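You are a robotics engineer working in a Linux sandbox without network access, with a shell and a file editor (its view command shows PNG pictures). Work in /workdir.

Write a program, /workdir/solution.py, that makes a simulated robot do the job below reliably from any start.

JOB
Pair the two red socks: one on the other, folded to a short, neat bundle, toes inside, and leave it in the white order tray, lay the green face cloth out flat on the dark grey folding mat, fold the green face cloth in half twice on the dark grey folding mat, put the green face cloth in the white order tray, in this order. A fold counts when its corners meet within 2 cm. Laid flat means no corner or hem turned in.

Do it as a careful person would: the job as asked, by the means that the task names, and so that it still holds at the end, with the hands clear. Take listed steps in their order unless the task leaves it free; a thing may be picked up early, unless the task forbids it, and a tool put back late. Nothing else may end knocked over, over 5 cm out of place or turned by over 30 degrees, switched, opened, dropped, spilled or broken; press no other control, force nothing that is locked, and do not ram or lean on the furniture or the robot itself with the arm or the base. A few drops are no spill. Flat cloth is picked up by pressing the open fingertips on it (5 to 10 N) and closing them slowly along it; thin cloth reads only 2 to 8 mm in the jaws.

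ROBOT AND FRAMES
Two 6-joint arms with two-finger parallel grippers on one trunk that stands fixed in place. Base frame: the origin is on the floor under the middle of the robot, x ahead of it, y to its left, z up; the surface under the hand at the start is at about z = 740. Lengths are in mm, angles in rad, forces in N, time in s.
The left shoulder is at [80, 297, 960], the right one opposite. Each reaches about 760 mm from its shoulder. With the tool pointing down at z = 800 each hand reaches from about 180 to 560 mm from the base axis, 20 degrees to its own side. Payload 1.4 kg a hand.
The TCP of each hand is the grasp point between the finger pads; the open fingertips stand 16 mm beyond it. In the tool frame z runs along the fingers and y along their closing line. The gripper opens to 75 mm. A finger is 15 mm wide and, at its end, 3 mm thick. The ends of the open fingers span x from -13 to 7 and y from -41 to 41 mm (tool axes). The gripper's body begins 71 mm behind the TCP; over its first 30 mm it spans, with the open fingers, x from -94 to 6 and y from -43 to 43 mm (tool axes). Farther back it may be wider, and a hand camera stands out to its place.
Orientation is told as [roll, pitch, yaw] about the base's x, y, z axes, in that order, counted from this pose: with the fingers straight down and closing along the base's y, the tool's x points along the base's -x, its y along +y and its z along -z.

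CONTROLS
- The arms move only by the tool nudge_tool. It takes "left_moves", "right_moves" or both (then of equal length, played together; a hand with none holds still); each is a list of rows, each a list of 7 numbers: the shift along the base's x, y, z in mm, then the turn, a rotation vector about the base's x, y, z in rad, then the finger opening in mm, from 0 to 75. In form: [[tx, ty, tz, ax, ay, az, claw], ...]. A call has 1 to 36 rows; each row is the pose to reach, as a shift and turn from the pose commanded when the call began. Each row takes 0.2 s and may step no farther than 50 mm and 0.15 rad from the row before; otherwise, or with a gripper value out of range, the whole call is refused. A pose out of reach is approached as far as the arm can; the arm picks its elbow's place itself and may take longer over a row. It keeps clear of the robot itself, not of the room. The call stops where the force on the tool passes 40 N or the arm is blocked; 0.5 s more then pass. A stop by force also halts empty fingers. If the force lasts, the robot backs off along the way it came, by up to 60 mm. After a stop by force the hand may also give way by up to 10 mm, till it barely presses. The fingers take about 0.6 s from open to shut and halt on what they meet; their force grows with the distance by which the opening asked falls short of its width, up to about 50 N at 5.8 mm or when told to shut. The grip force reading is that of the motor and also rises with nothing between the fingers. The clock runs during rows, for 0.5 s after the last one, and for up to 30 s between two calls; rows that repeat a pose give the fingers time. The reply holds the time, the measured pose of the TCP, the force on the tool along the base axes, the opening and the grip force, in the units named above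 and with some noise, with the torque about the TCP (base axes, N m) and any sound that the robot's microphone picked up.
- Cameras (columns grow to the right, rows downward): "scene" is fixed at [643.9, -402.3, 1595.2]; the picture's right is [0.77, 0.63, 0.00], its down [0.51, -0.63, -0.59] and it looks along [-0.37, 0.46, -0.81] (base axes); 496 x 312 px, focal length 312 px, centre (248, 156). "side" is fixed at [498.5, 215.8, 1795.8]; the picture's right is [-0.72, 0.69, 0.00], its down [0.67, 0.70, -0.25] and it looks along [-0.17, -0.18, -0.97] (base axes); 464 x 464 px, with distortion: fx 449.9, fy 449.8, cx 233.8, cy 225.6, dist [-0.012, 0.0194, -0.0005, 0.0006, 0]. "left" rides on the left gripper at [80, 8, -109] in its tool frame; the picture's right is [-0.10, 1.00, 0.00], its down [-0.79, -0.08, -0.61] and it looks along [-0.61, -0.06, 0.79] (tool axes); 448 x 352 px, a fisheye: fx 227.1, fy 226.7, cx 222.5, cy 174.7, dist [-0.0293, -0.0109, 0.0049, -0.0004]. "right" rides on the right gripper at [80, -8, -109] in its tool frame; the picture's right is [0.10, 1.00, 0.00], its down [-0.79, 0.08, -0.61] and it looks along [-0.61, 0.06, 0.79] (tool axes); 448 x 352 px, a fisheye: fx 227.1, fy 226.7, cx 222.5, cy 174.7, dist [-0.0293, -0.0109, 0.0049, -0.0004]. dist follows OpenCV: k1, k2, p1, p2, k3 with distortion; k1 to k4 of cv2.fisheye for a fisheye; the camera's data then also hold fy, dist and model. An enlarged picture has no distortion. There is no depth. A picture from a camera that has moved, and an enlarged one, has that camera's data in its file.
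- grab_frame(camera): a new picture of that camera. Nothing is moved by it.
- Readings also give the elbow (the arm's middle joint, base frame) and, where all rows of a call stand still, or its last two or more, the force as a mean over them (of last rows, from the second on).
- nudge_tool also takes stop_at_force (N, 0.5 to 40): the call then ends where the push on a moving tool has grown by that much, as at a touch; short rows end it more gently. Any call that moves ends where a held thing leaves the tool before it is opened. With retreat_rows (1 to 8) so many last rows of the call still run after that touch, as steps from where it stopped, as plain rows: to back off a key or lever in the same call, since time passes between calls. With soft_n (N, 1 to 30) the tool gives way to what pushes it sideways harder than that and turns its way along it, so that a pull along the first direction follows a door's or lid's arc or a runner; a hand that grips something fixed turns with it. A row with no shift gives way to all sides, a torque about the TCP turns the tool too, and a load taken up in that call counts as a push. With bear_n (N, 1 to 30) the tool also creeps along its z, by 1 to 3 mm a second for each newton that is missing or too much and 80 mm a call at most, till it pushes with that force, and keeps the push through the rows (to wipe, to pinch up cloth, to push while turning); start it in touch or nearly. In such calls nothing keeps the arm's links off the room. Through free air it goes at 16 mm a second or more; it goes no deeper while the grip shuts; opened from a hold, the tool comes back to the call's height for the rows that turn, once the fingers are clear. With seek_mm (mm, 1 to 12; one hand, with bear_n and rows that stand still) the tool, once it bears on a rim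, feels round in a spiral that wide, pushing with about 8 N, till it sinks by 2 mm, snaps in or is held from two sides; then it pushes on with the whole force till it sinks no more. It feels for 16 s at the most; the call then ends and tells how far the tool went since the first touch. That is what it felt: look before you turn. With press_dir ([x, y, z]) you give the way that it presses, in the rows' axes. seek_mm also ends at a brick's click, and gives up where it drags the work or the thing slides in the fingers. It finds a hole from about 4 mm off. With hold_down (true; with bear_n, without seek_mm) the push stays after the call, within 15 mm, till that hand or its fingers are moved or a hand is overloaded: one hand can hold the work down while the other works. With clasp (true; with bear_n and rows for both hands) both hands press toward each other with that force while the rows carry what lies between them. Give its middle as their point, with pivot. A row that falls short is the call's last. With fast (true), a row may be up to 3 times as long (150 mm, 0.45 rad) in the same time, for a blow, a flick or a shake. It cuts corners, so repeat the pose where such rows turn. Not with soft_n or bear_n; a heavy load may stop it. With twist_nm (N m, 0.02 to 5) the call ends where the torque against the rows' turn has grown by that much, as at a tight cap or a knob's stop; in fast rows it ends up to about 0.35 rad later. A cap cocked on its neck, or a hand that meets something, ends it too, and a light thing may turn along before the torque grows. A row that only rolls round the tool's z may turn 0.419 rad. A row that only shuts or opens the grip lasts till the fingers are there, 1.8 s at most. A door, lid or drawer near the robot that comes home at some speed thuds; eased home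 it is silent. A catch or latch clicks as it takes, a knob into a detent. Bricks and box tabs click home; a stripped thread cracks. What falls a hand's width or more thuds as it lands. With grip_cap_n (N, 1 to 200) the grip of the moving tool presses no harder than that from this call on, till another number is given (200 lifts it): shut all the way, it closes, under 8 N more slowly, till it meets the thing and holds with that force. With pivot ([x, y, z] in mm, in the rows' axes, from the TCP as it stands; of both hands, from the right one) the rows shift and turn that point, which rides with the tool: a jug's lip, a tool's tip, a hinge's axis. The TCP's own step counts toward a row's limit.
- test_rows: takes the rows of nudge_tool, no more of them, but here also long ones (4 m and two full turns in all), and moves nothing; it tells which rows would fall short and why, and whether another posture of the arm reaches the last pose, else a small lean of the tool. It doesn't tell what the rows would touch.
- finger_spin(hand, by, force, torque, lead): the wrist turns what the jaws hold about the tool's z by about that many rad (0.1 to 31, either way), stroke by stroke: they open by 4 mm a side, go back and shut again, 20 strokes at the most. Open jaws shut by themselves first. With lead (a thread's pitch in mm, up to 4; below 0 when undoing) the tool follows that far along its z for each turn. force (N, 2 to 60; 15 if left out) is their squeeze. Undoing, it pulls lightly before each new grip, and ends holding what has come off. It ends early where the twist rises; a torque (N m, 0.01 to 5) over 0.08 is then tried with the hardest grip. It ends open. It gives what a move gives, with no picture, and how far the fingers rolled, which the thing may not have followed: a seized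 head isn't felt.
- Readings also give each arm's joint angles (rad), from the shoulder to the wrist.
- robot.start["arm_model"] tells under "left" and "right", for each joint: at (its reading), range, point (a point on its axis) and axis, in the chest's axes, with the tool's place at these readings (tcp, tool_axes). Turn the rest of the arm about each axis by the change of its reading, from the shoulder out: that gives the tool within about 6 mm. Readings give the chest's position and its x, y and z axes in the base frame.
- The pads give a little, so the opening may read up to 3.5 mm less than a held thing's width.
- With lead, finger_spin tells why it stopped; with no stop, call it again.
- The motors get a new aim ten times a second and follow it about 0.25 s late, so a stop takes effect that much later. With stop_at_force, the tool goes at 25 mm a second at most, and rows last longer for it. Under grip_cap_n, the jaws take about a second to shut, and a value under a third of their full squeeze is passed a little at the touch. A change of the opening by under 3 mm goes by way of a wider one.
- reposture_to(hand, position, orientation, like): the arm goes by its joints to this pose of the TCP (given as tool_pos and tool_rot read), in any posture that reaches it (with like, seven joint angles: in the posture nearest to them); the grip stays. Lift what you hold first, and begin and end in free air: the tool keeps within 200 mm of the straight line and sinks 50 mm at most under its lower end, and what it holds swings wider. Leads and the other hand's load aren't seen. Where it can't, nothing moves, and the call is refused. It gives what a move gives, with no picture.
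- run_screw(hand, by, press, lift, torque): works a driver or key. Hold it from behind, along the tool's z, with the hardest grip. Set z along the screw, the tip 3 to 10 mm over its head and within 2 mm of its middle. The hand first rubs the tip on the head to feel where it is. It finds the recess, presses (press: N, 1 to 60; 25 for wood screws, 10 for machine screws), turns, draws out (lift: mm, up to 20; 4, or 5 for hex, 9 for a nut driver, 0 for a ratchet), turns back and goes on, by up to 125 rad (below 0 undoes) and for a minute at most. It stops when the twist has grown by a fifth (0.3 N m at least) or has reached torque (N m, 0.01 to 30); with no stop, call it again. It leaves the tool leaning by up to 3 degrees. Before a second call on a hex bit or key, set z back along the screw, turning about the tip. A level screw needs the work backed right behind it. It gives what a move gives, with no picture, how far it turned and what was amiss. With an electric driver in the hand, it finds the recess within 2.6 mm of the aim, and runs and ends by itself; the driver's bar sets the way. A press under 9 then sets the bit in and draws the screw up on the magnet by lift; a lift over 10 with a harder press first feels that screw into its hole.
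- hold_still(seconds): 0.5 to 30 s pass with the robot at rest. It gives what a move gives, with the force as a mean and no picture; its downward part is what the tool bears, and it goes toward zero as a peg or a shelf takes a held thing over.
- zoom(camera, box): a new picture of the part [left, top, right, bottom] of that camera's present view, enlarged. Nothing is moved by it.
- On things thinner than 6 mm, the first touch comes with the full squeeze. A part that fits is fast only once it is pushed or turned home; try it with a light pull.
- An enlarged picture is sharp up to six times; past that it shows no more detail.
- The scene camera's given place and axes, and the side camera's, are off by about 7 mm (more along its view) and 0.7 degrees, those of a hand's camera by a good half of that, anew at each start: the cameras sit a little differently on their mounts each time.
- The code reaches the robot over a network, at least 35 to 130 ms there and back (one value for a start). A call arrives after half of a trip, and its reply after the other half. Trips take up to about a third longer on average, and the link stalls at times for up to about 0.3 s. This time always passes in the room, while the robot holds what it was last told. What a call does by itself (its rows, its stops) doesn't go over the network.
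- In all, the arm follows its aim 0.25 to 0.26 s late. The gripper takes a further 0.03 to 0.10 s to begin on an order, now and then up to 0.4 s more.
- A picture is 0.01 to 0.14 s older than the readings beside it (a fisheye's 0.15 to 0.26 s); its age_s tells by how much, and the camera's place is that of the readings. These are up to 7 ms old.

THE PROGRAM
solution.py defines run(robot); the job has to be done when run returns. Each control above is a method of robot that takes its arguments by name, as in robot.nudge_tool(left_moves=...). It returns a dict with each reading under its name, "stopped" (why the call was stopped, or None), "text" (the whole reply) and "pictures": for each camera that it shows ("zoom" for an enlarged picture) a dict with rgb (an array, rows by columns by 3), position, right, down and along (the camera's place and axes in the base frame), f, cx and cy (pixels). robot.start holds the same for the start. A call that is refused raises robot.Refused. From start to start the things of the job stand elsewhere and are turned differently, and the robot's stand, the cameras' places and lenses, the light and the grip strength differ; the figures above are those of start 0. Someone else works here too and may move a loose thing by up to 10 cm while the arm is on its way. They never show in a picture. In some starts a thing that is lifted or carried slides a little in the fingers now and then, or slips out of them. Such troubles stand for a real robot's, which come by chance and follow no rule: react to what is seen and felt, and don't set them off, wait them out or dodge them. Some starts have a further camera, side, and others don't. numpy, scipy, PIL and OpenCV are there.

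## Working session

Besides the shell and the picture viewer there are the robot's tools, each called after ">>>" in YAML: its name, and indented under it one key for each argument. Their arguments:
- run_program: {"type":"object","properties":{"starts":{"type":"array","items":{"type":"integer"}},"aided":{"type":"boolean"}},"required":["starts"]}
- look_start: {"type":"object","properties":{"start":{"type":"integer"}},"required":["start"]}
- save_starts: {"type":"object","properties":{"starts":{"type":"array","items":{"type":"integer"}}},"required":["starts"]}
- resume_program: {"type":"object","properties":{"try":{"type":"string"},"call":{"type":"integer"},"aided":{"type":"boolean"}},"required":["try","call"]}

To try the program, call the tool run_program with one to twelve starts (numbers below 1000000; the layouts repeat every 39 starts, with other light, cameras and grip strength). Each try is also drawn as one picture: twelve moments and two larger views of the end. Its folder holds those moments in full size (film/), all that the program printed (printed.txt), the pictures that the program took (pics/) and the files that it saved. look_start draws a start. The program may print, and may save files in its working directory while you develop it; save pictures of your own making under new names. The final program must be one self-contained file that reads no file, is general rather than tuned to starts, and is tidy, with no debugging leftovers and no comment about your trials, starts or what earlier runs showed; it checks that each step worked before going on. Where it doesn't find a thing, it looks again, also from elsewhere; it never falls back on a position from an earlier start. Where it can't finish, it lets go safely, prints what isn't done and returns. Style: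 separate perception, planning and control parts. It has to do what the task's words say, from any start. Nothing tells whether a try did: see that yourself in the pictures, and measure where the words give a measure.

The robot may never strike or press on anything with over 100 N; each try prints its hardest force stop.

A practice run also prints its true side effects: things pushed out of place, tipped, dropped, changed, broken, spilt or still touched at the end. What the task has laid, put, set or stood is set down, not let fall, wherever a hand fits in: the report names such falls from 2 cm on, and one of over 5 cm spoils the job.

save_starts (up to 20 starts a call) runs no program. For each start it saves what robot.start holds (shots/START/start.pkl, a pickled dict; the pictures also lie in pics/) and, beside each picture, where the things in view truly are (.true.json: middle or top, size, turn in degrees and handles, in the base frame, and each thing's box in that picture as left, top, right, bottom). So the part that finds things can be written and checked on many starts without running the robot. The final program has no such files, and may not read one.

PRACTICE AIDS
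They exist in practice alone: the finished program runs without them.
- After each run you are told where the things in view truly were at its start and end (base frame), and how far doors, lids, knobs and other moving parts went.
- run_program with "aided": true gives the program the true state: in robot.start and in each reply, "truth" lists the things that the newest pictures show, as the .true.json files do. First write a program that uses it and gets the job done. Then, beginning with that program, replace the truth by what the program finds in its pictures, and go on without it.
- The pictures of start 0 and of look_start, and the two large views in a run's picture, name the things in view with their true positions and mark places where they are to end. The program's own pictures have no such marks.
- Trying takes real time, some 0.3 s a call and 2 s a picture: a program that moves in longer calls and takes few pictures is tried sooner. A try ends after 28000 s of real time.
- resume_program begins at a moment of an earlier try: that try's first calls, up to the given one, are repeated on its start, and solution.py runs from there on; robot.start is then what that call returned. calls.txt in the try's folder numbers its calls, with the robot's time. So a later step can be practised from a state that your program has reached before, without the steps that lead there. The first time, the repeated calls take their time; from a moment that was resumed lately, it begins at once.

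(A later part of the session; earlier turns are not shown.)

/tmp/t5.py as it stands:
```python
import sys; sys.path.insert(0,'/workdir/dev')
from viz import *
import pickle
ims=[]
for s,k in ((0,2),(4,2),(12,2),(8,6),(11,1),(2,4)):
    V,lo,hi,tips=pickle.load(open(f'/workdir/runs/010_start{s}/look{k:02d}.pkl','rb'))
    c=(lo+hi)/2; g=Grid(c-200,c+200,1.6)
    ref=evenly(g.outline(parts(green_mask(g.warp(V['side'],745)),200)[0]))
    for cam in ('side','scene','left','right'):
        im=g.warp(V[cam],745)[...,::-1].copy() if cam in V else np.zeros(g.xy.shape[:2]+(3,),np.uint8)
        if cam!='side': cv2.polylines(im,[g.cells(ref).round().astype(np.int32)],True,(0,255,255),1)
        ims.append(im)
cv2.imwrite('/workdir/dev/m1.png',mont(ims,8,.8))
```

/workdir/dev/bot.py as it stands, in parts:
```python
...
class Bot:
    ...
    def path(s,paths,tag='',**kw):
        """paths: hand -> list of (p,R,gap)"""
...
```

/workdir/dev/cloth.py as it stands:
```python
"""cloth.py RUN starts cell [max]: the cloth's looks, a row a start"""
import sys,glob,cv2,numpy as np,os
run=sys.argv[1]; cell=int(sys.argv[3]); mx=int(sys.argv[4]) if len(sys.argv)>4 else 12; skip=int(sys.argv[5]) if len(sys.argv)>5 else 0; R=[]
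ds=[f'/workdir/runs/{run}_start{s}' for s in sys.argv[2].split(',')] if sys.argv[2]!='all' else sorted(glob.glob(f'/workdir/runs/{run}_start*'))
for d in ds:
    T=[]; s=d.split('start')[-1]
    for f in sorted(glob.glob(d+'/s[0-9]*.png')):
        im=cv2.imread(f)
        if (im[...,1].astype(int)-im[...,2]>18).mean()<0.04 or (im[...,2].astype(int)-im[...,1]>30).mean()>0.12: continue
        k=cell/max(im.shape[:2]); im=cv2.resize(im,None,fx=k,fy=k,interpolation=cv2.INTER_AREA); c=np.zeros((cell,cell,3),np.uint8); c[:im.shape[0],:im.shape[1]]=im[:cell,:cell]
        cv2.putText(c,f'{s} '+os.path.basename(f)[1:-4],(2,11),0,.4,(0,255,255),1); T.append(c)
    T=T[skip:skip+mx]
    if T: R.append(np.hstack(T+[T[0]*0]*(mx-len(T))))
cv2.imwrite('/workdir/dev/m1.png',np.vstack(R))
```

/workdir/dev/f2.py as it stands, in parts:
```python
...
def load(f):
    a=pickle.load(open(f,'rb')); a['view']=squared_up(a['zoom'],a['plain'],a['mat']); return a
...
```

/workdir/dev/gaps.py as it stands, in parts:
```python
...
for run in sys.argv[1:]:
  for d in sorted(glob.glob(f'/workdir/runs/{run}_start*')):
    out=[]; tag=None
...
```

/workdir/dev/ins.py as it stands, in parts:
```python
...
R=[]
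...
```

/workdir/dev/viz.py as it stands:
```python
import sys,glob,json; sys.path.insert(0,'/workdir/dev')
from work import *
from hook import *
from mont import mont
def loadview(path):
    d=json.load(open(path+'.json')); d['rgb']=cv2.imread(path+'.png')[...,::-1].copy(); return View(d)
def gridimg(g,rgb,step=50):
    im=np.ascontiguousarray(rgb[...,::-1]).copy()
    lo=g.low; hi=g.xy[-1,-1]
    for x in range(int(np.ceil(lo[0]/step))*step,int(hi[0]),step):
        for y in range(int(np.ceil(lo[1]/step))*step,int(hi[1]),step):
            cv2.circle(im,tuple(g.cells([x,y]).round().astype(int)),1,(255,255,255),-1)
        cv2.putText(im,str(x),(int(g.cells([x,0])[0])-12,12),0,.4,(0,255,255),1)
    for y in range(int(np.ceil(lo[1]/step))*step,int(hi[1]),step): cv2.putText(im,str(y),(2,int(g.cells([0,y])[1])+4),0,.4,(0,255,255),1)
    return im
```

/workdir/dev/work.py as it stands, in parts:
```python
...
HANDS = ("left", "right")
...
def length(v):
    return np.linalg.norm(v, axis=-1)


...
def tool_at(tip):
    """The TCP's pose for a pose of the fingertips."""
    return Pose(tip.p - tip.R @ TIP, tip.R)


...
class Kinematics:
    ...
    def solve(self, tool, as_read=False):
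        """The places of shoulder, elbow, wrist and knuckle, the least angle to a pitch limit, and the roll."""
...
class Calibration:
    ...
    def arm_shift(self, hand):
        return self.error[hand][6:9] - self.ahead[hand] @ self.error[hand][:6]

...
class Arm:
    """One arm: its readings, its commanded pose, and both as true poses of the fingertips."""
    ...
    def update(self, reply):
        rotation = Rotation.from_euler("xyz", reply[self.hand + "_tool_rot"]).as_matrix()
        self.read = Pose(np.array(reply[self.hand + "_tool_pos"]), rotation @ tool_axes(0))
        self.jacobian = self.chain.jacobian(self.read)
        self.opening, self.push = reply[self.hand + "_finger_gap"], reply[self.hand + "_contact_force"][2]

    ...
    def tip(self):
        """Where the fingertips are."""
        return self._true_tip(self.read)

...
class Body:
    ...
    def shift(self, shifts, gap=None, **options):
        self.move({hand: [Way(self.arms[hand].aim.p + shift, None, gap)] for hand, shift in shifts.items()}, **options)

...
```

View /workdir/dev/m1.png

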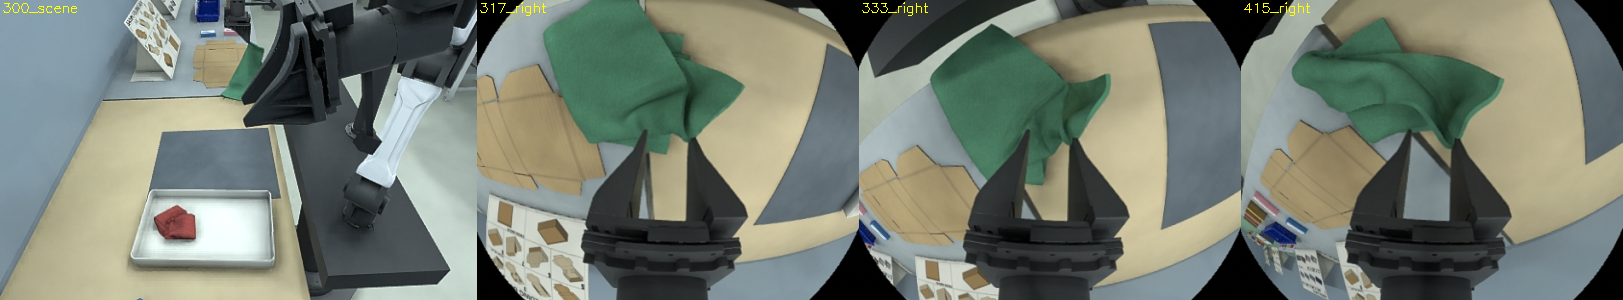

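```bash
cd /workdir; grep -n "DO \|SETBACK\|ABOVE\|STOP\|place" runs/044_start1004/log.txt | sed -n '10,60p' | cut -c1-200; python3 dev/cloth.py 044 1018 190 8 4; cp dev/m1.png dev/m2.png; python3 dev/cloth.py 044 1004 190 8 4; python3 -c "
import cv2,numpy as np
a,b=cv2.imread('dev/m2.png'),cv2.imread('dev/m1.png'); cv2.imwrite('dev/m1.png',np.vstack([a,b]))"
```

```text
107:== DO lay_out -2.2 l[437.6  35.3]y-55l16>[315.3  44.7]y-90 r[ 569.7 -164.2]y-45l36>[ 315.2 -201.3]y-80 edges l[456.5  50.2]>[291.3  44.7] r[ 590.5 -152.2]>[ 291.2 -201.3]
133:== ABOVE 274 274 272 275 t3 d0 at [437.6 -83.9] off [3.7 1.4]
134:== DO lay_out -2.5 l[331.5  47.3]y-95l12>[315.3  44.7]y-90 r[ 315.7 -194.4]y85l12>[ 315.2 -201.3]y90 edges l[307.5  48.8]>[291.3  44.7] r[ 291.8 -192. ]>[ 291.2 -201.3]
159:== ABOVE 270 272 269 278 t5 d0 at [440.5 -76.4] off [7.5 2. ]
160:== DO lay_out -2.4 l[328.8  50.9]y-90l12>[315.3  44.7]y-90 r[ 327.8 -193.6]y80l12>[ 315.2 -201.3]y85 edges l[304.8  51.5]>[291.3  44.7] r[ 304.1 -189.9]>[ 291.2 -201.3]
185:== ABOVE 275 277 273 277 t4 d0 at [430.8 -82.4] off [0.4 1.7]
189:== DO f1 1.9 l[548.3  35.4]y-55l32>[319.1  28.4]y-125 r[ 543.  -206.9]y75l20>[ 316.7 -206.3]y100 edges l[569.6  46.4]>[296.3  46.4] r[ 566.4 -212.2]>[ 291.1 -212.5]
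190:place [434.2 -78.4] 2.0795881189422554 spine [0. 1.] tilts [0.4, 1]
205:SETBACK the fabric is not in the fingers
211:== ABOVE 273 271 275 278 t4 d16 at [450.4 -89.6] off [0.9 1.8]
212:== DO lay_out -2.4 l[330.6  27.9]y-90l8>[315.3  44.7]y-90 r[ 347.5 -215.4]y95l12>[ 315.2 -201.3]y90 edges l[306.6  28.5]>[291.3  44.7] r[ 323.6 -217.1]>[ 291.2 -201.3]
237:== ABOVE 268 273 275 279 t5 d0 at [442.1 -84.7] off [7.8 2. ]
238:== DO lay_out -2.3 l[329.8  35.8]y-90l12>[315.3  44.7]y-90 r[ 331.2 -208.7]y85l12>[ 315.2 -201.3]y90 edges l[305.9  34.6]>[291.3  44.7] r[ 307.2 -206.8]>[ 291.2 -201.3]
263:== ABOVE 277 276 274 278 t4 d0 at [428.6 -78.8] off [0.5 1.5]
267:== DO f1 1.7 l[544.6  40.3]y-60l32>[317.5  33.9]y-120 r[ 542.5 -201.8]y75l20>[ 314.6 -204.4]y100 edges l[567.3  48.2]>[293.1  46.4] r[ 565.9 -206.9]>[ 289.  -210.8]
268:place [434.2 -78.4] 2.0795881189422554 spine [0. 1.] tilts [0.4, 1]
283:SETBACK the fabric is not in the fingers
289:== ABOVE 273 272 274 279 t4 d0 at [442.3 -80.5] off [5.2 1.7]
293:== DO f1 2.0 l[555.8  39. ]y-50l32>[321.2  29. ]y-125 r[ 558.6 -198.5]y75l28>[ 329.2 -208.2]y105 edges l[576.7  50.7]>[303.   44.3] r[ 582.1 -203.1]>[ 309.7 -216.2]
294:place [434.2 -78.4] 2.0795881189422554 spine [-0.  1.] tilts [0.4, 1]
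298:SETBACK the fabric is not where it was
304:== ABOVE 273 271 273 279 t4 d0 at [441.5 -80.7] off [4.4 1.5]
308:== DO f1 2.0 l[554.8  38.5]y-50l32>[320.9  29.2]y-125 r[ 557.7 -198.5]y-100l-12>[ 329.2 -209.4]y-80 edges l[575.8  50.2]>[302.7  44.5] r[ 581.2 -203. ]>[ 308.7 -216.3]
309:place [434.2 -78.4] 2.0795881189422554 spine [-0.  1.] tilts [0.4, 1]
320:#344 [557|2023] nudge  L17 [398.2  28.  840.9] Fz=1.3 g=0.1/46 R17 [ 403.8 -200.5  837.5] Fz=1.3 g=2.5/60 STOP stopped in row 12 (left hand): the held thing left the tool; the commanded pose is no
321:SETBACK stopped in row 12 (left hand): the held thing left the tool; the commanded pose is now the measured one
330:== ABOVE 167 289 143 278 t8 d3442 at [383.4 -89.7] off [3.4 1.7]
331:== DO spread -0.4 l[336.5  41.6]y-95l4>[308.2 -78.3]y-85 edges l[312.6  43.6]>[284.2 -78.3]
349:== DO lay_out -1.2 l[520.  -23.6]y-45l32>[315.3  44.7]y-75 r[ 579.1 -192.4]y70l32>[ 315.2 -201.3]y70 edges l[543.1 -17.3]>[291.3  44.7] r[ 602.9 -195.8]>[ 291.2 -201.3]
366:SETBACK the fabric is not in the fingers
370:== DO lay_out -1.2 l[534.4 -25.7]y-40l36>[315.3  44.7]y-80 r[ 617.  -189.9]y-20l32>[ 315.2 -201.3]y-70 edges l[557.  -17.7]>[291.3  44.7] r[ 625.8 -167.6]>[ 291.2 -201.3]
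398:== ABOVE 266 279 277 268 t7 d162 at [424.7 -68.9] off [0.7 1.7]
399:== DO lay_out -2.4 l[306.9  38.4]y-85l12>[315.3  44.7]y-90 r[ 317.5 -196.2]y95l12>[ 315.2 -201.3]y90 edges l[283.   36.1]>[291.3  44.7] r[ 293.7 -199.1]>[ 291.2 -201.3]
424:== ABOVE 272 273 274 278 t3 d0 at [439.1 -80.4] off [6.6 1.9]
425:== DO lay_out -2.5 l[330.6  48.1]y-90l12>[315.3  44.7]y-90 r[ 322.1 -198.3]y85l12>[ 315.2 -201.3]y90 edges l[306.6  48.4]>[291.3  44.7] r[ 298.2 -196. ]>[ 291.2 -201.3]
450:== ABOVE 275 277 276 277 t4 d0 at [428.3 -81.4] off [0.3 1.6]
454:== DO f1 1.5 l[545.   40.9]y-50l32>[313.9  27.1]y-125 r[ 543.  -201.7]y75l20>[ 317.9 -208.9]y105 edges l[566.   52.6]>[289.6  42.3] r[ 566.6 -206.2]>[ 291.5 -217. ]
455:place [434.2 -78.4] 2.0795881189422554 spine [-0.  1.] tilts [1, 1]
```

View /workdir/dev/m1.png

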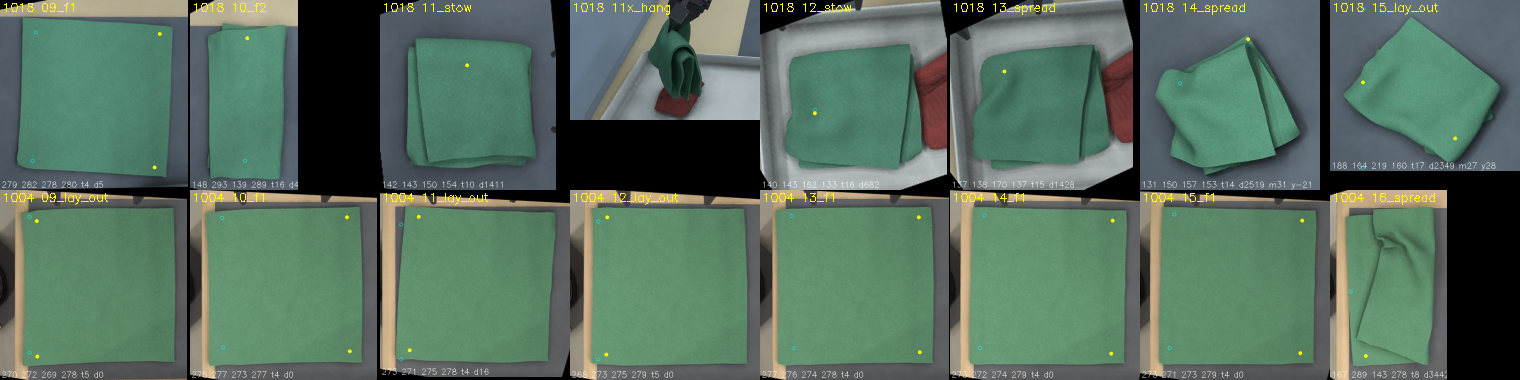

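```bash
cd /workdir; sed -n '191,204p;269,282p;310,320p;456,470p' runs/044_start1004/log.txt | cut -c1-170 | sed 's/nudge //'; python3 -c "
import sys; sys.path.insert(0,'dev'); import pickle,numpy as np; np.set_printoptions(precision=3,suppress=True)
c=pickle.load(open('dev/cal_1004.pkl','rb'))[0]; print(c.error['left'],c.arm_shift('left'),c.mat)"
```

```text
#215 [366|1634]  L14 [567.2  45.7 830. ] Fz=2.5 g=33.1/0 R14 [ 561.5 -213.   817.2] Fz=-1.5 g=32.9/0
drift [-16.  10.] 0.005
drift [ 1. -1.] 0.004
#218 [367|1639]  L3 [539.   58.  765.2] Fz=-0.2 g=33.1/0 R3 [ 564.2 -212.5  775.8] Fz=1.6 g=32.9/0
#219 [369|1642]  L2 [547.9  53.9 751.2] Fz=1.8 g=33.1/0 R2 [ 560.8 -212.5  748.7] Fz=3.3 g=32.9/0
close_in l [-6.7  3.1 19.4] > [ 2.1 -1.   5.3] r [ 4.3 -0.3 30.1] > [ 0.9 -0.3  3. ]
#220 [370|1645]  L2 [547.8  53.6 741.7] Fz=7.4 g=33.1/0 R2 [ 555.5 -212.8  738.5] Fz=6.7 g=32.9/0
#221 [372|1654] {'grip_cap_n': 200} L7 [542.4  43.1 742.1] Fz=6.6 g=0.2/3 R7 [ 545.1 -208.   739.5] Fz=8.6 g=4.0/19
#222 [373|1658] {'grip_cap_n': 45} L2 [540.3  37.7 743.7] Fz=-0.1 g=0.2/0 R2 [ 544.6 -207.1  741.8] Fz=2.8 g=3.2/59
#223 [374|1662]  L3 [529.1  41.1 750.7] Fz=-4.1 g=0.2/0 R3 [ 535.9 -206.7  759. ] Fz=-2.2 g=3.2/60
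#224 [374|1666]  L1 [563.7  28.3 793. ] Fz=0.9 g=0.2/0 R1 [ 563.2 -204.9  776.9] Fz=1.1 g=3.2/60
close_in l [-17.7  -1.2  -5. ] > [ 16.9 -14.   37.3] r [-16.5   2.5   5.2] > [10.8  4.3 23.1]
#225 [376|1671]  L5 [545.9  53.8 816.4] Fz=-0.3 g=30.3/0 R5 [ 552.3 -223.9  806.1] Fz=-2.1 g=30.3/0
#226 [380|1676]  L15 [261.1 499.1 941.4] Fz=-2.8 g=40.1/0 R15 [ 263.6 -500.3  934. ] Fz=-0.1 g=39.8/0
#294 [486|1908]  L13 [564.3  49.1 831.8] Fz=2.6 g=32.7/0 R13 [ 558.  -208.8  818. ] Fz=-1.3 g=33.5/0
drift [-13.  11.] 0.006
drift [1. 0.] 0.003
#297 [487|1911]  L3 [543.   59.9 771.9] Fz=1.0 g=32.7/0 R3 [ 561.7 -207.7  776.9] Fz=2.0 g=33.5/0
#298 [488|1913]  L2 [544.6  59.2 746.2] Fz=1.9 g=32.7/0 R2 [ 561.1 -206.8  747.5] Fz=1.5 g=33.5/0
close_in l [-2.9  0.3 26.1] > [-1.3 -0.3  0.4] r [ 2.3 -1.6 31.3] > [ 1.7 -0.8  1.8]
#299 [489|1915]  L2 [545.3  59.1 741.4] Fz=7.8 g=32.7/0 R2 [ 559.3 -206.5  738.2] Fz=7.2 g=33.5/0
#300 [491|1920] {'grip_cap_n': 200} L7 [539.5  49.5 742. ] Fz=7.9 g=0.0/5 R7 [ 550.3 -201.7  738.5] Fz=9.0 g=2.8/30
#301 [492|1923] {'grip_cap_n': 45} L2 [540.   46.8 743.4] Fz=0.4 g=0.0/4 R2 [ 550.2 -201.7  741. ] Fz=2.7 g=2.5/60
#302 [493|1926]  L3 [530.4  47.5 750.6] Fz=-2.5 g=0.0/3 R3 [ 545.5 -200.5  767.8] Fz=-1.6 g=2.5/60
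#303 [494|1928]  L1 [562.6  37.  789.1] Fz=-0.8 g=0.0/4 R1 [ 560.  -200.5  763.2] Fz=0.2 g=2.5/60
close_in l [-16.6  -3.2  -4.8] > [ 15.6 -13.8  33.7] r [-12.5   3.3  14.8] > [ 2.1  3.3 10.3]
#304 [495|1932]  L5 [548.6  66.2 816.6] Fz=0.0 g=30.2/0 R5 [ 553.4 -219.4  791.3] Fz=-3.0 g=30.2/0
#305 [500|1935]  L16 [260.5 495.2 936. ] Fz=-2.4 g=40.0/0 R16 [ 262.5 -499.4  936.8] Fz=-0.1 g=39.8/0
#335 [546|1994]  L15 [571.8  49.2 830.4] Fz=2.7 g=32.9/0 R15 [ 573.1 -202.8  817.7] Fz=0.3 g=33.5/0
drift [-9.  7.] 0.004
drift [-2.  1.] 0.005
#338 [548|1997]  L3 [554.4  56.1 770.2] Fz=0.9 g=32.9/0 R3 [ 575.  -202.1  776.4] Fz=2.1 g=33.5/0
#339 [549|1998]  L2 [556.   55.5 747.1] Fz=1.3 g=32.9/0 R2 [ 571.5 -201.2  746.8] Fz=2.5 g=33.5/0
close_in l [-4.   0.  24.4] > [-2.4 -0.6  1.3] r [ 3.1 -1.7 31.5] > [-0.4 -0.8  1.9]
#340 [550|2000]  L2 [556.4  56.6 741.3] Fz=7.8 g=32.9/0 R2 [ 569.9 -199.9  738.7] Fz=6.7 g=33.5/0
#341 [552|2006] {'grip_cap_n': 200} L7 [554.7  43.4 742. ] Fz=7.1 g=2.3/60 R7 [ 557.8 -191.1  740.3] Fz=8.1 g=3.3/13
#342 [553|2009] {'grip_cap_n': 45} L2 [553.7  39.4 743.4] Fz=-0.6 g=2.3/60 R2 [ 557.4 -191.1  743. ] Fz=2.2 g=2.5/60
#343 [554|2013]  L3 [544.5  39.8 751.8] Fz=-3.0 g=2.3/61 R3 [ 546.9 -189.8  758. ] Fz=-2.3 g=2.5/60
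#344 [557|2023]  L17 [398.2  28.  840.9] Fz=1.3 g=0.1/46 R17 [ 403.8 -200.5  837.5] Fz=1.3 g=2.5/60 STOP stopped in row 12 (left hand): the held thing left the tool
#483 [781|2432]  L15 [554.3  53.4 821.5] Fz=2.0 g=32.9/0 R15 [ 556.5 -207.7  817.7] Fz=-1.0 g=32.9/0
drift [0. 1.] 0.007
drift [ 1. -1.] 0.004
#486 [782|2435]  L3 [554.   53.2 769.9] Fz=2.1 g=32.9/0 R3 [ 558.  -207.8  774.3] Fz=1.4 g=32.9/0
#487 [783|2436]  L2 [554.   53.2 746.3] Fz=1.3 g=32.9/0 R2 [ 561.1 -206.5  748.7] Fz=2.1 g=32.9/0
close_in l [-3.7  0.7 23.2] > [-3.7  0.7 -0.4] r [-1.9 -0.8 28.7] > [1.1 0.4 3.1]
#488 [784|2438]  L2 [552.6  54.  741.9] Fz=9.3 g=32.7/0 R2 [ 558.7 -206.8  738.1] Fz=6.7 g=32.9/0
#489 [786|2443] {'grip_cap_n': 200} L7 [551.7  41.  742. ] Fz=7.0 g=3.0/17 R7 [ 551.  -201.3  738.6] Fz=8.8 g=3.7/19
#490 [787|2446] {'grip_cap_n': 45} L2 [552.2  38.6 742.9] Fz=0.8 g=2.3/60 R2 [ 551.1 -201.   741.1] Fz=1.6 g=2.1/60
#491 [788|2449]  L3 [539.2  39.9 745.5] Fz=-3.6 g=2.3/60 R3 [ 538.5 -201.   753.8] Fz=-1.9 g=2.1/60
#492 [792|2460]  L17 [312.   21.8 765. ] Fz=3.0 g=0.9/60 R17 [ 315.  -207.1  764. ] Fz=2.9 g=1.9/60
#493 [793|2463]  L1 [312.1  21.8 754.7] Fz=2.1 g=0.9/60 R1 [ 315.8 -206.8  755.7] Fz=1.7 g=1.9/59
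close_in l [-1.1  0.3  9. ] > [-1.   0.3 -1.3] r [-3.3 -1.2  8. ] > [-2.5 -0.9 -0.3]
#494 [794|2467]  L5 [307.6  31.5 799.2] Fz=-0.6 g=30.4/0 R5 [ 309.2 -212.   807. ] Fz=-2.1 g=29.8/0
#495 [800|2471]  L21 [255.8 499.7 934.4] Fz=-2.6 g=40.2/0 R21 [ 254.9 -499.6  937.2] Fz=-2.5 g=39.8/0
[ 0.002  0.011 -0.008 -0.108  0.008 -0.015  2.738 -1.154 -4.101  0.001
 -0.003 -0.002  3.493  1.961 -3.245  0.009  0.003  0.002] [-24.844   0.293   2.442] Rect(x=np.float64(498.2463002062703), y=np.float64(-70.38516535554842), yaw=np.float64(-0.0005160090879506948), long=np.float64(387.82659249464064), wide=np.float64(327.93379515263325))
```

```bash
cd /workdir; cat > dev/hov.py <<'E'
import sys; sys.path.insert(0,'/workdir/dev')
from t5 import *
import re,os
np.set_printoptions(precision=2)
for d in sorted(sum((glob.glob(f'/workdir/runs/{r}_start*') for r in sys.argv[2:]),[])):
    n=int(d.split('start')[-1])
    if not os.path.exists(d+'/rec.pkl') or not os.path.exists(f'/workdir/dev/cal_{n}.pkl'): continue
    rec={r[0]:r for r in pickle.load(open(d+'/rec.pkl','rb'))}; cal=pickle.load(open(f'/workdir/dev/cal_{n}.pkl','rb'))[0]
    st=pickle.load(open(f'/workdir/shots/{n%39}/start.pkl','rb')); A={h:Arm(h,st) for h in HANDS}
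    for h in A: A[h].calibration,A[h].chain.shift=cal,cal.arm_shift(h)
    L=open(d+'/log.txt').read().split('\n'); tag=''
    for i,l in enumerate(L):
        if l.startswith('== DO'): tag=l.split()[2]
        if l.startswith('drift') and L[i-1].startswith('#'):
            k=int(L[i-1].split()[0][1:]); dr=[np.array(re.findall(r'-?[\d.]+',x),float) for x in L[i:i+2] if x.startswith('drift')]
            hs=HANDS if len(dr)==2 else [h for h in HANDS if h+'_moves' in rec[k][2]]
            for h,x in zip(hs,dr):
                a=A[h]; a.update(rec[k][3]); sl=a.chain.solve(tool_at(a.tip))[1]
                if length(x[:2])>float(sys.argv[1]) and x[2]<0.07: print(n,tag,h[0],k,'drift',x,'tip',a.tip.p.round(),'slack %.2f'%sl,'q',np.array(rec[k][3][h+'_joint angles'])[[1,3,4,5]],'shift',a.chain.shift.round())
E
python3 dev/hov.py 8.5 036 044
```

```text
234 drag l 113 drift [ 3.   -8.    0.01] tip [351. -85. 828.] slack 0.51 q [0.91 1.03 1.04 1.54] shift [-3. -4. -0.]
236 drag l 112 drift [ 8.   -9.    0.02] tip [ 389. -227.  829.] slack 0.30 q [1.1  0.76 0.63 1.81] shift [ 9.  8. -1.]
236 stow l 225 drift [  2.   -12.     0.01] tip [346. -34. 823.] slack 0.80 q [0.64 1.54 0.69 1.48] shift [ 9.  8. -1.]
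243 drag l 112 drift [ -2.   -10.     0.04] tip [518. -95. 831.] slack 0.32 q [1.03 0.86 0.66 1.59] shift [ 4. -5. -2.]
243 drag l 129 drift [ -2.   -10.     0.01] tip [ 367. -115.  827.] slack 0.39 q [0.95 0.94 1.09 1.64] shift [ 4. -5. -2.]
249 lay_out l 135 drift [ -2.   -11.     0.01] tip [574.  83. 818.] slack 0.18 q [1.1  0.76 0.98 1.04] shift [ 9.  6. -1.]
249 lay_out l 157 drift [ -1.   -11.     0.01] tip [589.  99. 819.] slack 0.21 q [1.09 0.79 0.92 1.  ] shift [ 9.  6. -1.]
258 stow l 83 drift [  2.   -12.     0.05] tip [ 468. -104.  828.] slack 0.33 q [1.01 0.88 0.75 1.94] shift [ 14.   0. -11.]
258 lay_out l 159 drift [ 4.   -8.    0.01] tip [266. 105. 820.] slack 0.82 q [0.11 2.26 0.55 1.5 ] shift [ 14.   0. -11.]
258 stow l 233 drift [  3.   -13.     0.01] tip [330. -51. 823.] slack 0.82 q [0.6  1.6  0.65 1.44] shift [ 14.   0. -11.]
1003 drag l 113 drift [ 7.   -7.    0.02] tip [ 465. -167.  826.] slack 0.27 q [1.12 0.76 0.68 1.97] shift [-6.  4.  0.]
1003 lay_out l 299 drift [ 5.   -7.    0.01] tip [327. 177. 813.] slack 0.59 q [0.05 2.44 0.36 1.52] shift [-6.  4.  0.]
1004 lay_out l 185 drift [-8.   -3.    0.01] tip [314.  51. 822.] slack 0.94 q [0.42 1.88 0.73 1.49] shift [-25.   0.   2.]
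1004 f1 l 215 drift [-16.    10.     0.01] tip [567.  46. 830.] slack 0.06 q [1.09 0.75 0.93 1.27] shift [-25.   0.   2.]
1004 lay_out l 264 drift [-8.   -3.    0.01] tip [316.  36. 821.] slack 0.92 q [0.46 1.82 0.76 1.49] shift [-25.   0.   2.]
1004 f1 l 294 drift [-13.    11.     0.01] tip [564.  49. 832.] slack 0.10 q [1.07 0.78 0.94 1.23] shift [-25.   0.   2.]
1004 f1 l 319 drift [-20.  12.   0.] tip [575.  48. 836.] slack -0.02 q [1.09 0.72 0.93 1.31] shift [-25.   0.   2.]
1004 f1 l 335 drift [-9.  7.  0.] tip [572.  49. 830.] slack 0.08 q [1.08 0.77 0.9  1.31] shift [-25.   0.   2.]
1004 lay_out r 377 drift [3.   8.   0.02] tip [ 589. -199.  813.] slack 0.37 q [0.95 1.02 0.86 1.11] shift [16. -4. -6.]
1011 drag r 111 drift [15.   -4.    0.03] tip [ 448. -316.  825.] slack 0.71 q [0.57 1.62 0.8  1.6 ] shift [ 3. -0. -1.]
1011 stow l 235 drift [ 2.   -9.    0.01] tip [370. -86. 825.] slack 0.76 q [0.78 1.29 0.75 1.55] shift [ 7.  6. -1.]
1015 stow l 259 drift [  3.   -10.     0.01] tip [372. -79. 827.] slack 0.75 q [0.81 1.24 0.79 1.51] shift [ 3.  9. -4.]
1018 drag l 111 drift [  1.   -10.     0.03] tip [ 479. -162.  829.] slack 0.30 q [1.06 0.84 0.56 1.54] shift [10.  1. -1.]
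1018 spread l 303 drift [ 9.   13.    0.03] tip [351. -11. 825.] slack 0.60 q [0.71 1.39 0.89 1.7 ] shift [10.  1. -1.]
1018 lay_out l 321 drift [8.   6.   0.03] tip [421. 156. 824.] slack 0.55 q [0.66 1.51 0.93 1.49] shift [10.  1. -1.]
1018 lay_out r 321 drift [10.   25.    0.03] tip [265.  62. 824.] slack 1.00 q [0.5  1.76 0.54 1.68] shift [ 1.  0. -1.]
1018 spread l 331 drift [ 8.   12.    0.01] tip [269.  46. 823.] slack 0.57 q [0.55 1.7  0.92 1.64] shift [10.  1. -1.]
1036 drag l 111 drift [ 9.   -2.    0.02] tip [452. -83. 822.] slack 0.19 q [1.09 0.71 1.01 1.58] shift [ 7.  2. -2.]
1038 toe l 44 drift [  0.   -11.     0.03] tip [ 399. -141.  821.] slack 0.17 q [1.03 0.83 0.86 1.7 ] shift [ 17.  -5. -11.]
1038 stow l 86 drift [ -1.   -10.     0.05] tip [ 471. -104.  830.] slack 0.32 q [0.98 0.95 0.7  1.97] shift [ 17.  -5. -11.]
241 stack l 21 drift [ 0.   -9.    0.01] tip [325. 221. 821.] slack 0.87 q [0.22 2.16 0.64 1.45] shift [ 8. -6. -1.]
```

```bash
cd /workdir; cat dev/ins.py; cat > dev/fin.py <<'E'
"""fin.py RUN: per start the cloth after f1, after f2, in the tray, and the side view there"""
import sys,glob,cv2,numpy as np,os
run=sys.argv[1]; cell=int(sys.argv[2]); per=int(sys.argv[3]); R=[]
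def cellim(f,s,w=1.):
    im=cv2.imread(f); W=int(cell*w); k=min(cell/im.shape[0],W/im.shape[1]); im=cv2.resize(im,None,fx=k,fy=k,interpolation=cv2.INTER_AREA); c=np.zeros((cell,W,3),np.uint8); c[:im.shape[0],:im.shape[1]]=im[:cell,:W]
    cv2.putText(c,f'{s}',(2,11),0,.4,(0,255,255),1); return c
for d in sorted(glob.glob(f'/workdir/runs/{run}_start*')):
    s=d.split('start')[-1]
    for f in sorted(glob.glob(d+'/i*_tray.png'))[:1]:
        k=int(os.path.basename(f)[1:3]); a,b=([x for x in glob.glob(d+f'/s{j:02d}_*.png')][0] for j in(k-1,k))
        R.append(np.hstack([cellim(a,s),cellim(b,''),cellim(f,'',1.6)]))
while len(R)%per: R.append(R[0]*0)
cv2.imwrite('/workdir/dev/m1.png',np.vstack([np.hstack(R[i:i+per]) for i in range(0,len(R),per)]))
E
python3 dev/fin.py 044 220 2;  for d in runs/044*; do echo -n "$(basename $d | cut -c10-) "; grep -h "ABOVE [0-9]" $d/log.txt | awk '{printf "%s %s %s %s %s | ",$3,$4,$5,$6,$7}' | rev | cut -d'|' -f1-4 | rev; echo; done | grep .
```

```text
import sys,glob,cv2,numpy as np
R=[]
for f in sorted(sum((glob.glob(f'/workdir/runs/{r}_start*/i*_tray*.png') for r in sys.argv[1:]),[])):
    im=cv2.imread(f); im=(255*(im/255.)**.75).astype(np.uint8); cv2.putText(im,f.split('/')[-2][:3]+' '+f.split('start')[-1][:-9],(2,12),0,.45,(0,255,255),1); R.append(im)
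while len(R)%3: R.append(R[0]*0)
cv2.imwrite('/workdir/dev/m2.png',np.vstack([np.hstack(R[i:i+3]) for i in range(0,len(R),3)]))
1000 
1002 
1003 
1004 
1006 
1011 
1014 
1015 
1018 
1036 
1038 
241 bash: rev: command not found
bash: rev: command not found
bash: rev: command not found
bash: rev: command not found
bash: rev: command not found
bash: rev: command not found
bash: rev: command not found
bash: rev: command not found
bash: rev: command not found
bash: rev: command not found
bash: rev: command not found
bash: rev: command not found
bash: rev: command not found
bash: rev: command not found
bash: rev: command not found
bash: rev: command not found
bash: rev: command not found
bash: rev: command not found
bash: rev: command not found
bash: rev: command not found
bash: rev: command not found
bash: rev: command not found
bash: rev: command not found
bash: rev: command not found
```

View /workdir/dev/m1.png

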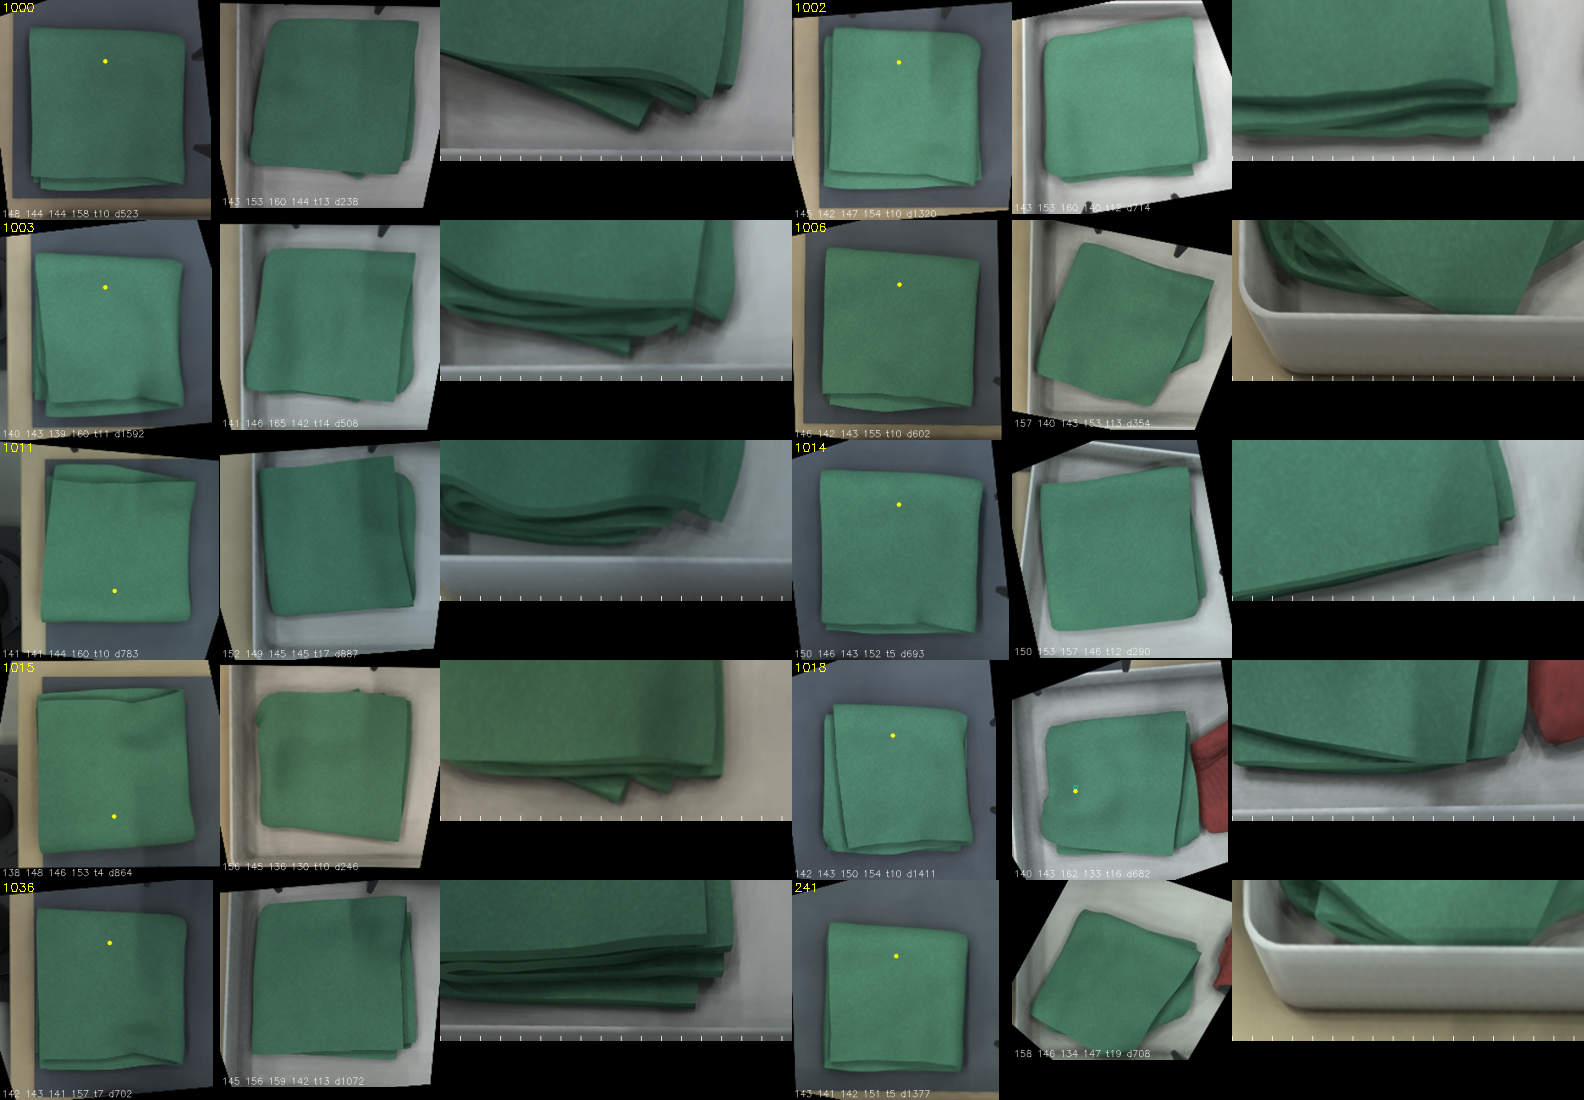

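```bash
cd /workdir; cat > dev/ab.py <<'E'
import sys,glob
for d in sorted(sum((glob.glob(f'/workdir/runs/{r}_start*') for r in sys.argv[1:]),[])):
    out=[]; L=open(d+'/log.txt').read().split('\n'); tag=None
    for l in L:
        if l.startswith('== DO'): tag=l.split()[2]
        if l.startswith('== ABOVE') and l[9].isdigit() and tag in('f1','f2','stow'): out.append(tag+' '+' '.join(l.split()[2:7]))
    print(d.split('start')[-1],' | '.join(out[-4:]))
E
python3 dev/ab.py 044
```

```text
1000 f1 141 292 140 285 t4 | f2 148 144 144 158 t10 | stow 143 153 160 144 t13
1002 f1 142 292 145 282 t3 | f2 145 142 147 154 t10 | stow 143 153 160 140 t12
1003 f1 280 274 277 283 t6 | f1 141 294 141 282 t4 | f2 140 143 139 160 t11 | stow 141 146 165 142 t14
1004 f1 273 271 275 278 t4 | f1 273 272 274 279 t4 | f1 273 271 273 279 t4 | f1 167 289 143 278 t8
1006 f1 140 289 139 284 t4 | f2 146 142 143 155 t10 | stow 157 140 143 153 t13
1011 f1 139 288 141 287 t3 | f2 141 141 144 160 t10 | stow 152 149 145 145 t17
1014 f1 140 293 144 289 t10 | f2 150 146 143 152 t5 | stow 150 153 157 146 t12
1015 f1 137 291 142 291 t8 | f2 138 148 146 153 t4 | stow 156 145 136 130 t10
1018 f1 148 293 139 289 t16 | f2 142 143 150 154 t10 | stow 140 143 162 133 t16 | stow 137 138 170 137 t15
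1036 f1 142 295 140 288 t5 | f2 142 143 141 157 t7 | stow 145 156 159 142 t13
1038 f1 278 279 276 277 t6 | f1 143 291 144 277 t5 | f2 167 167 170 204 t21
241 f1 142 290 141 291 t8 | f2 143 141 142 151 t5 | stow 158 146 134 147 t19
```

```bash
cd /workdir; grep -h "DO stow" runs/044*/log.txt | awk 'NR%1==0' | grep -v "^$" | cut -c9-75 | paste - - | head -14; cat dev/xs.py
```

```text
ow 0.1 l[395.7 106.2]y-20l4>[541.  401.7]y0 edges l[383.5  68.1]>[5	ow 0.4 l[341.9 162.7]y5l4>[336. 414.]y-80 edges l[343.  132.7]>[306
ow 0.1 l[398.5  57.8]y-25l8>[545.  355.4]y0 edges l[381.   21.8]>[5	ow 0.3 l[332.2 107.1]y5l4>[340. 364.]y-85 edges l[333.5  77.1]>[310
ow 0.2 l[448.6   5.2]y-20l12>[580.3 312. ]y-85 edges l[433.2 -31.6]	ow 0.4 l[377.7  59.3]y5l8>[388. 312.]y-90 edges l[379.2  29.3]>[358
ow 0.5 l[ 434.8 -103. ]y-25l32>[581.5 214. ]y-95 edges l[ 420.7 -14	ow 0.1 l[396.4 112.1]y-25l4>[539.2 406. ]y0 edges l[380.4  75.4]>[5
ow 0.4 l[342.7 159.8]y10l4>[334. 416.]y-80 edges l[345.1 129.9]>[30	ow 0.4 l[ 438.3 -101.6]y-25l28>[579.6 210. ]y-95 edges l[ 424.1 -13
ow 0.3 l[ 370.1 -105.6]y0l8>[386. 212.]y85 edges l[370.1 -75.6]>[35	ow 0.1 l[444.6  82.8]y-20l8>[481.5 403.5]y5 edges l[430.8  45.2]>[4
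ow 0.8 l[309.4 135.2]y5l0>[276.8 388.8]y-70 edges l[310.9 105.2]>[2	ow 0.6 l[ 436.3 -120. ]y-20l36>[577.1 216. ]y-95 edges l[ 426.  -15
ow 0.3 l[370.5 -99.1]y-5l8>[388. 216.]y85 edges l[372.6 -69.2]>[358	ow 2.7 l[499.   47.5]y-30l16>[701.1 310.6]y-15 edges l[483.3  10.7]
ow 0.3 l[324.6  87.7]y5l4>[542.3 332.2]y-90 edges l[326.1  57.7]>[5	ow 1.5 l[542.3 336.5]y-55l-16>[542.3 332.2]y-75 edges l[512.3 334.9
ow 0.2 l[448.2 116.4]y-20l8>[610.7 406.6]y-85 edges l[434.  79.]>[5	ow 0.3 l[379.9 148.2]y5l4>[414.  400.7]y-85 edges l[381.2 118.2]>[3
ow 0.3 l[476.2 -79.5]y-20l32>[505.7 216.3]y-5 edges l[ 462.1 -116.9	ow 0.3 l[473.8 -80.5]y-20l32>[506.  220.8]y-5 edges l[ 459.6 -117.9
ow 0.1 l[435.9  29.6]y-25l8>[443. 358.]y0 edges l[418.4  -6.3]>[443	ow 1.9 l[334.6 106.5]y10l4>[238. 368.]y-75 edges l[336.7  76.6]>[20
"""xs.py cell RUN...: a row of x*.png and the last s*.png for each run dir"""
import sys,glob,cv2,numpy as np,os
cell=int(sys.argv[1]); R=[]
for run in sys.argv[2:]:
  for d in sorted(glob.glob(f'/workdir/runs/{run}*')):
    row=[]
    for f in sorted(glob.glob(d+'/x*.png'))+sorted(glob.glob(d+'/s*_*.png'))[-1:]:
        im=cv2.imread(f); k=cell/im.shape[0]; im=cv2.resize(im,None,fx=k,fy=k,interpolation=cv2.INTER_AREA if k<1 else cv2.INTER_CUBIC)
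        if os.path.basename(f)[0]=='x': im=(255*(im/255.)**.65).astype(np.uint8)
        cv2.putText(im,d.split('/')[-1][:3]+' '+os.path.basename(f)[:-4],(2,11),0,.4,(0,255,255),1); row.append(im)
    R.append(np.hstack(row))
w=max(r.shape[1] for r in R); cv2.imwrite('/workdir/dev/m1.png',np.vstack([np.pad(r,((0,0),(0,w-r.shape[1]),(0,0))) for r in R]))
```

```bash
cd /workdir; ls -dlt --time-style=+%H:%M runs/* | awk '{print $6,$7}' | awk -F'[ /_]' '{k=$3; if(!(k in s)){s[k]=1; printf "%s@%s:%s ", k,$1,$4}}'; echo; ls runs/030* runs/031* runs/032* | head -60 | tr '\n' ' '
```

```text
044@18:49:start1004 041@17:30:start266 040@17:27:start266 039@17:26:start266 038@17:24:start266 036@17:07:start234 035@14:47:start224 034@14:04:start173 033@14:01:start173 032@13:59:start173 031@13:56:start173 030@13:52:start173 029@13:48:start173 028@13:44:start173 027@13:40:start173 024@12:56:start170 023@12:19:start120 022@12:19:start120 021@12:19:start6 020@12:19:start2 019@12:19:start11 018@12:19:start2 016@12:19:start2 014@12:19:start2 013@12:19:start2 017@12:19:start2 015@12:19:start2 012@12:19:start7 011@12:19:start2 010@12:19:start8 009@12:19:start12 008@12:19:start11 004@12:19:start2 007@12:19:start6 005@12:19:start2 006@12:19:start2 003@12:19:start0 
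runs/030_start173: above01.pkl above02.pkl calls.txt film film.png log.txt look01.pkl look02.pkl pics printed.txt rec.pkl s01_stow.png s01x_hang.png s02_end.png solution.py x1_pressed.png x2_pinched.png x3_lifted.png  runs/031_start173: above01.pkl above02.pkl calls.txt film film.png log.txt look01.pkl look02.pkl pics printed.txt rec.pkl s01_stow.png s02_end.png solution.py x1hang_scene.png x1hang_side.png x2down_scene.png x2down_side.png  runs/032_start173: above01.pkl above02.pkl calls.txt film film.png log.txt look01.pkl look02.pkl pics printed.txt rec.pkl s01_stow.png s02_end.png solution.py x1hang_scene.png x1hang_side.png x2down_scene.png x2down_side.png 
```

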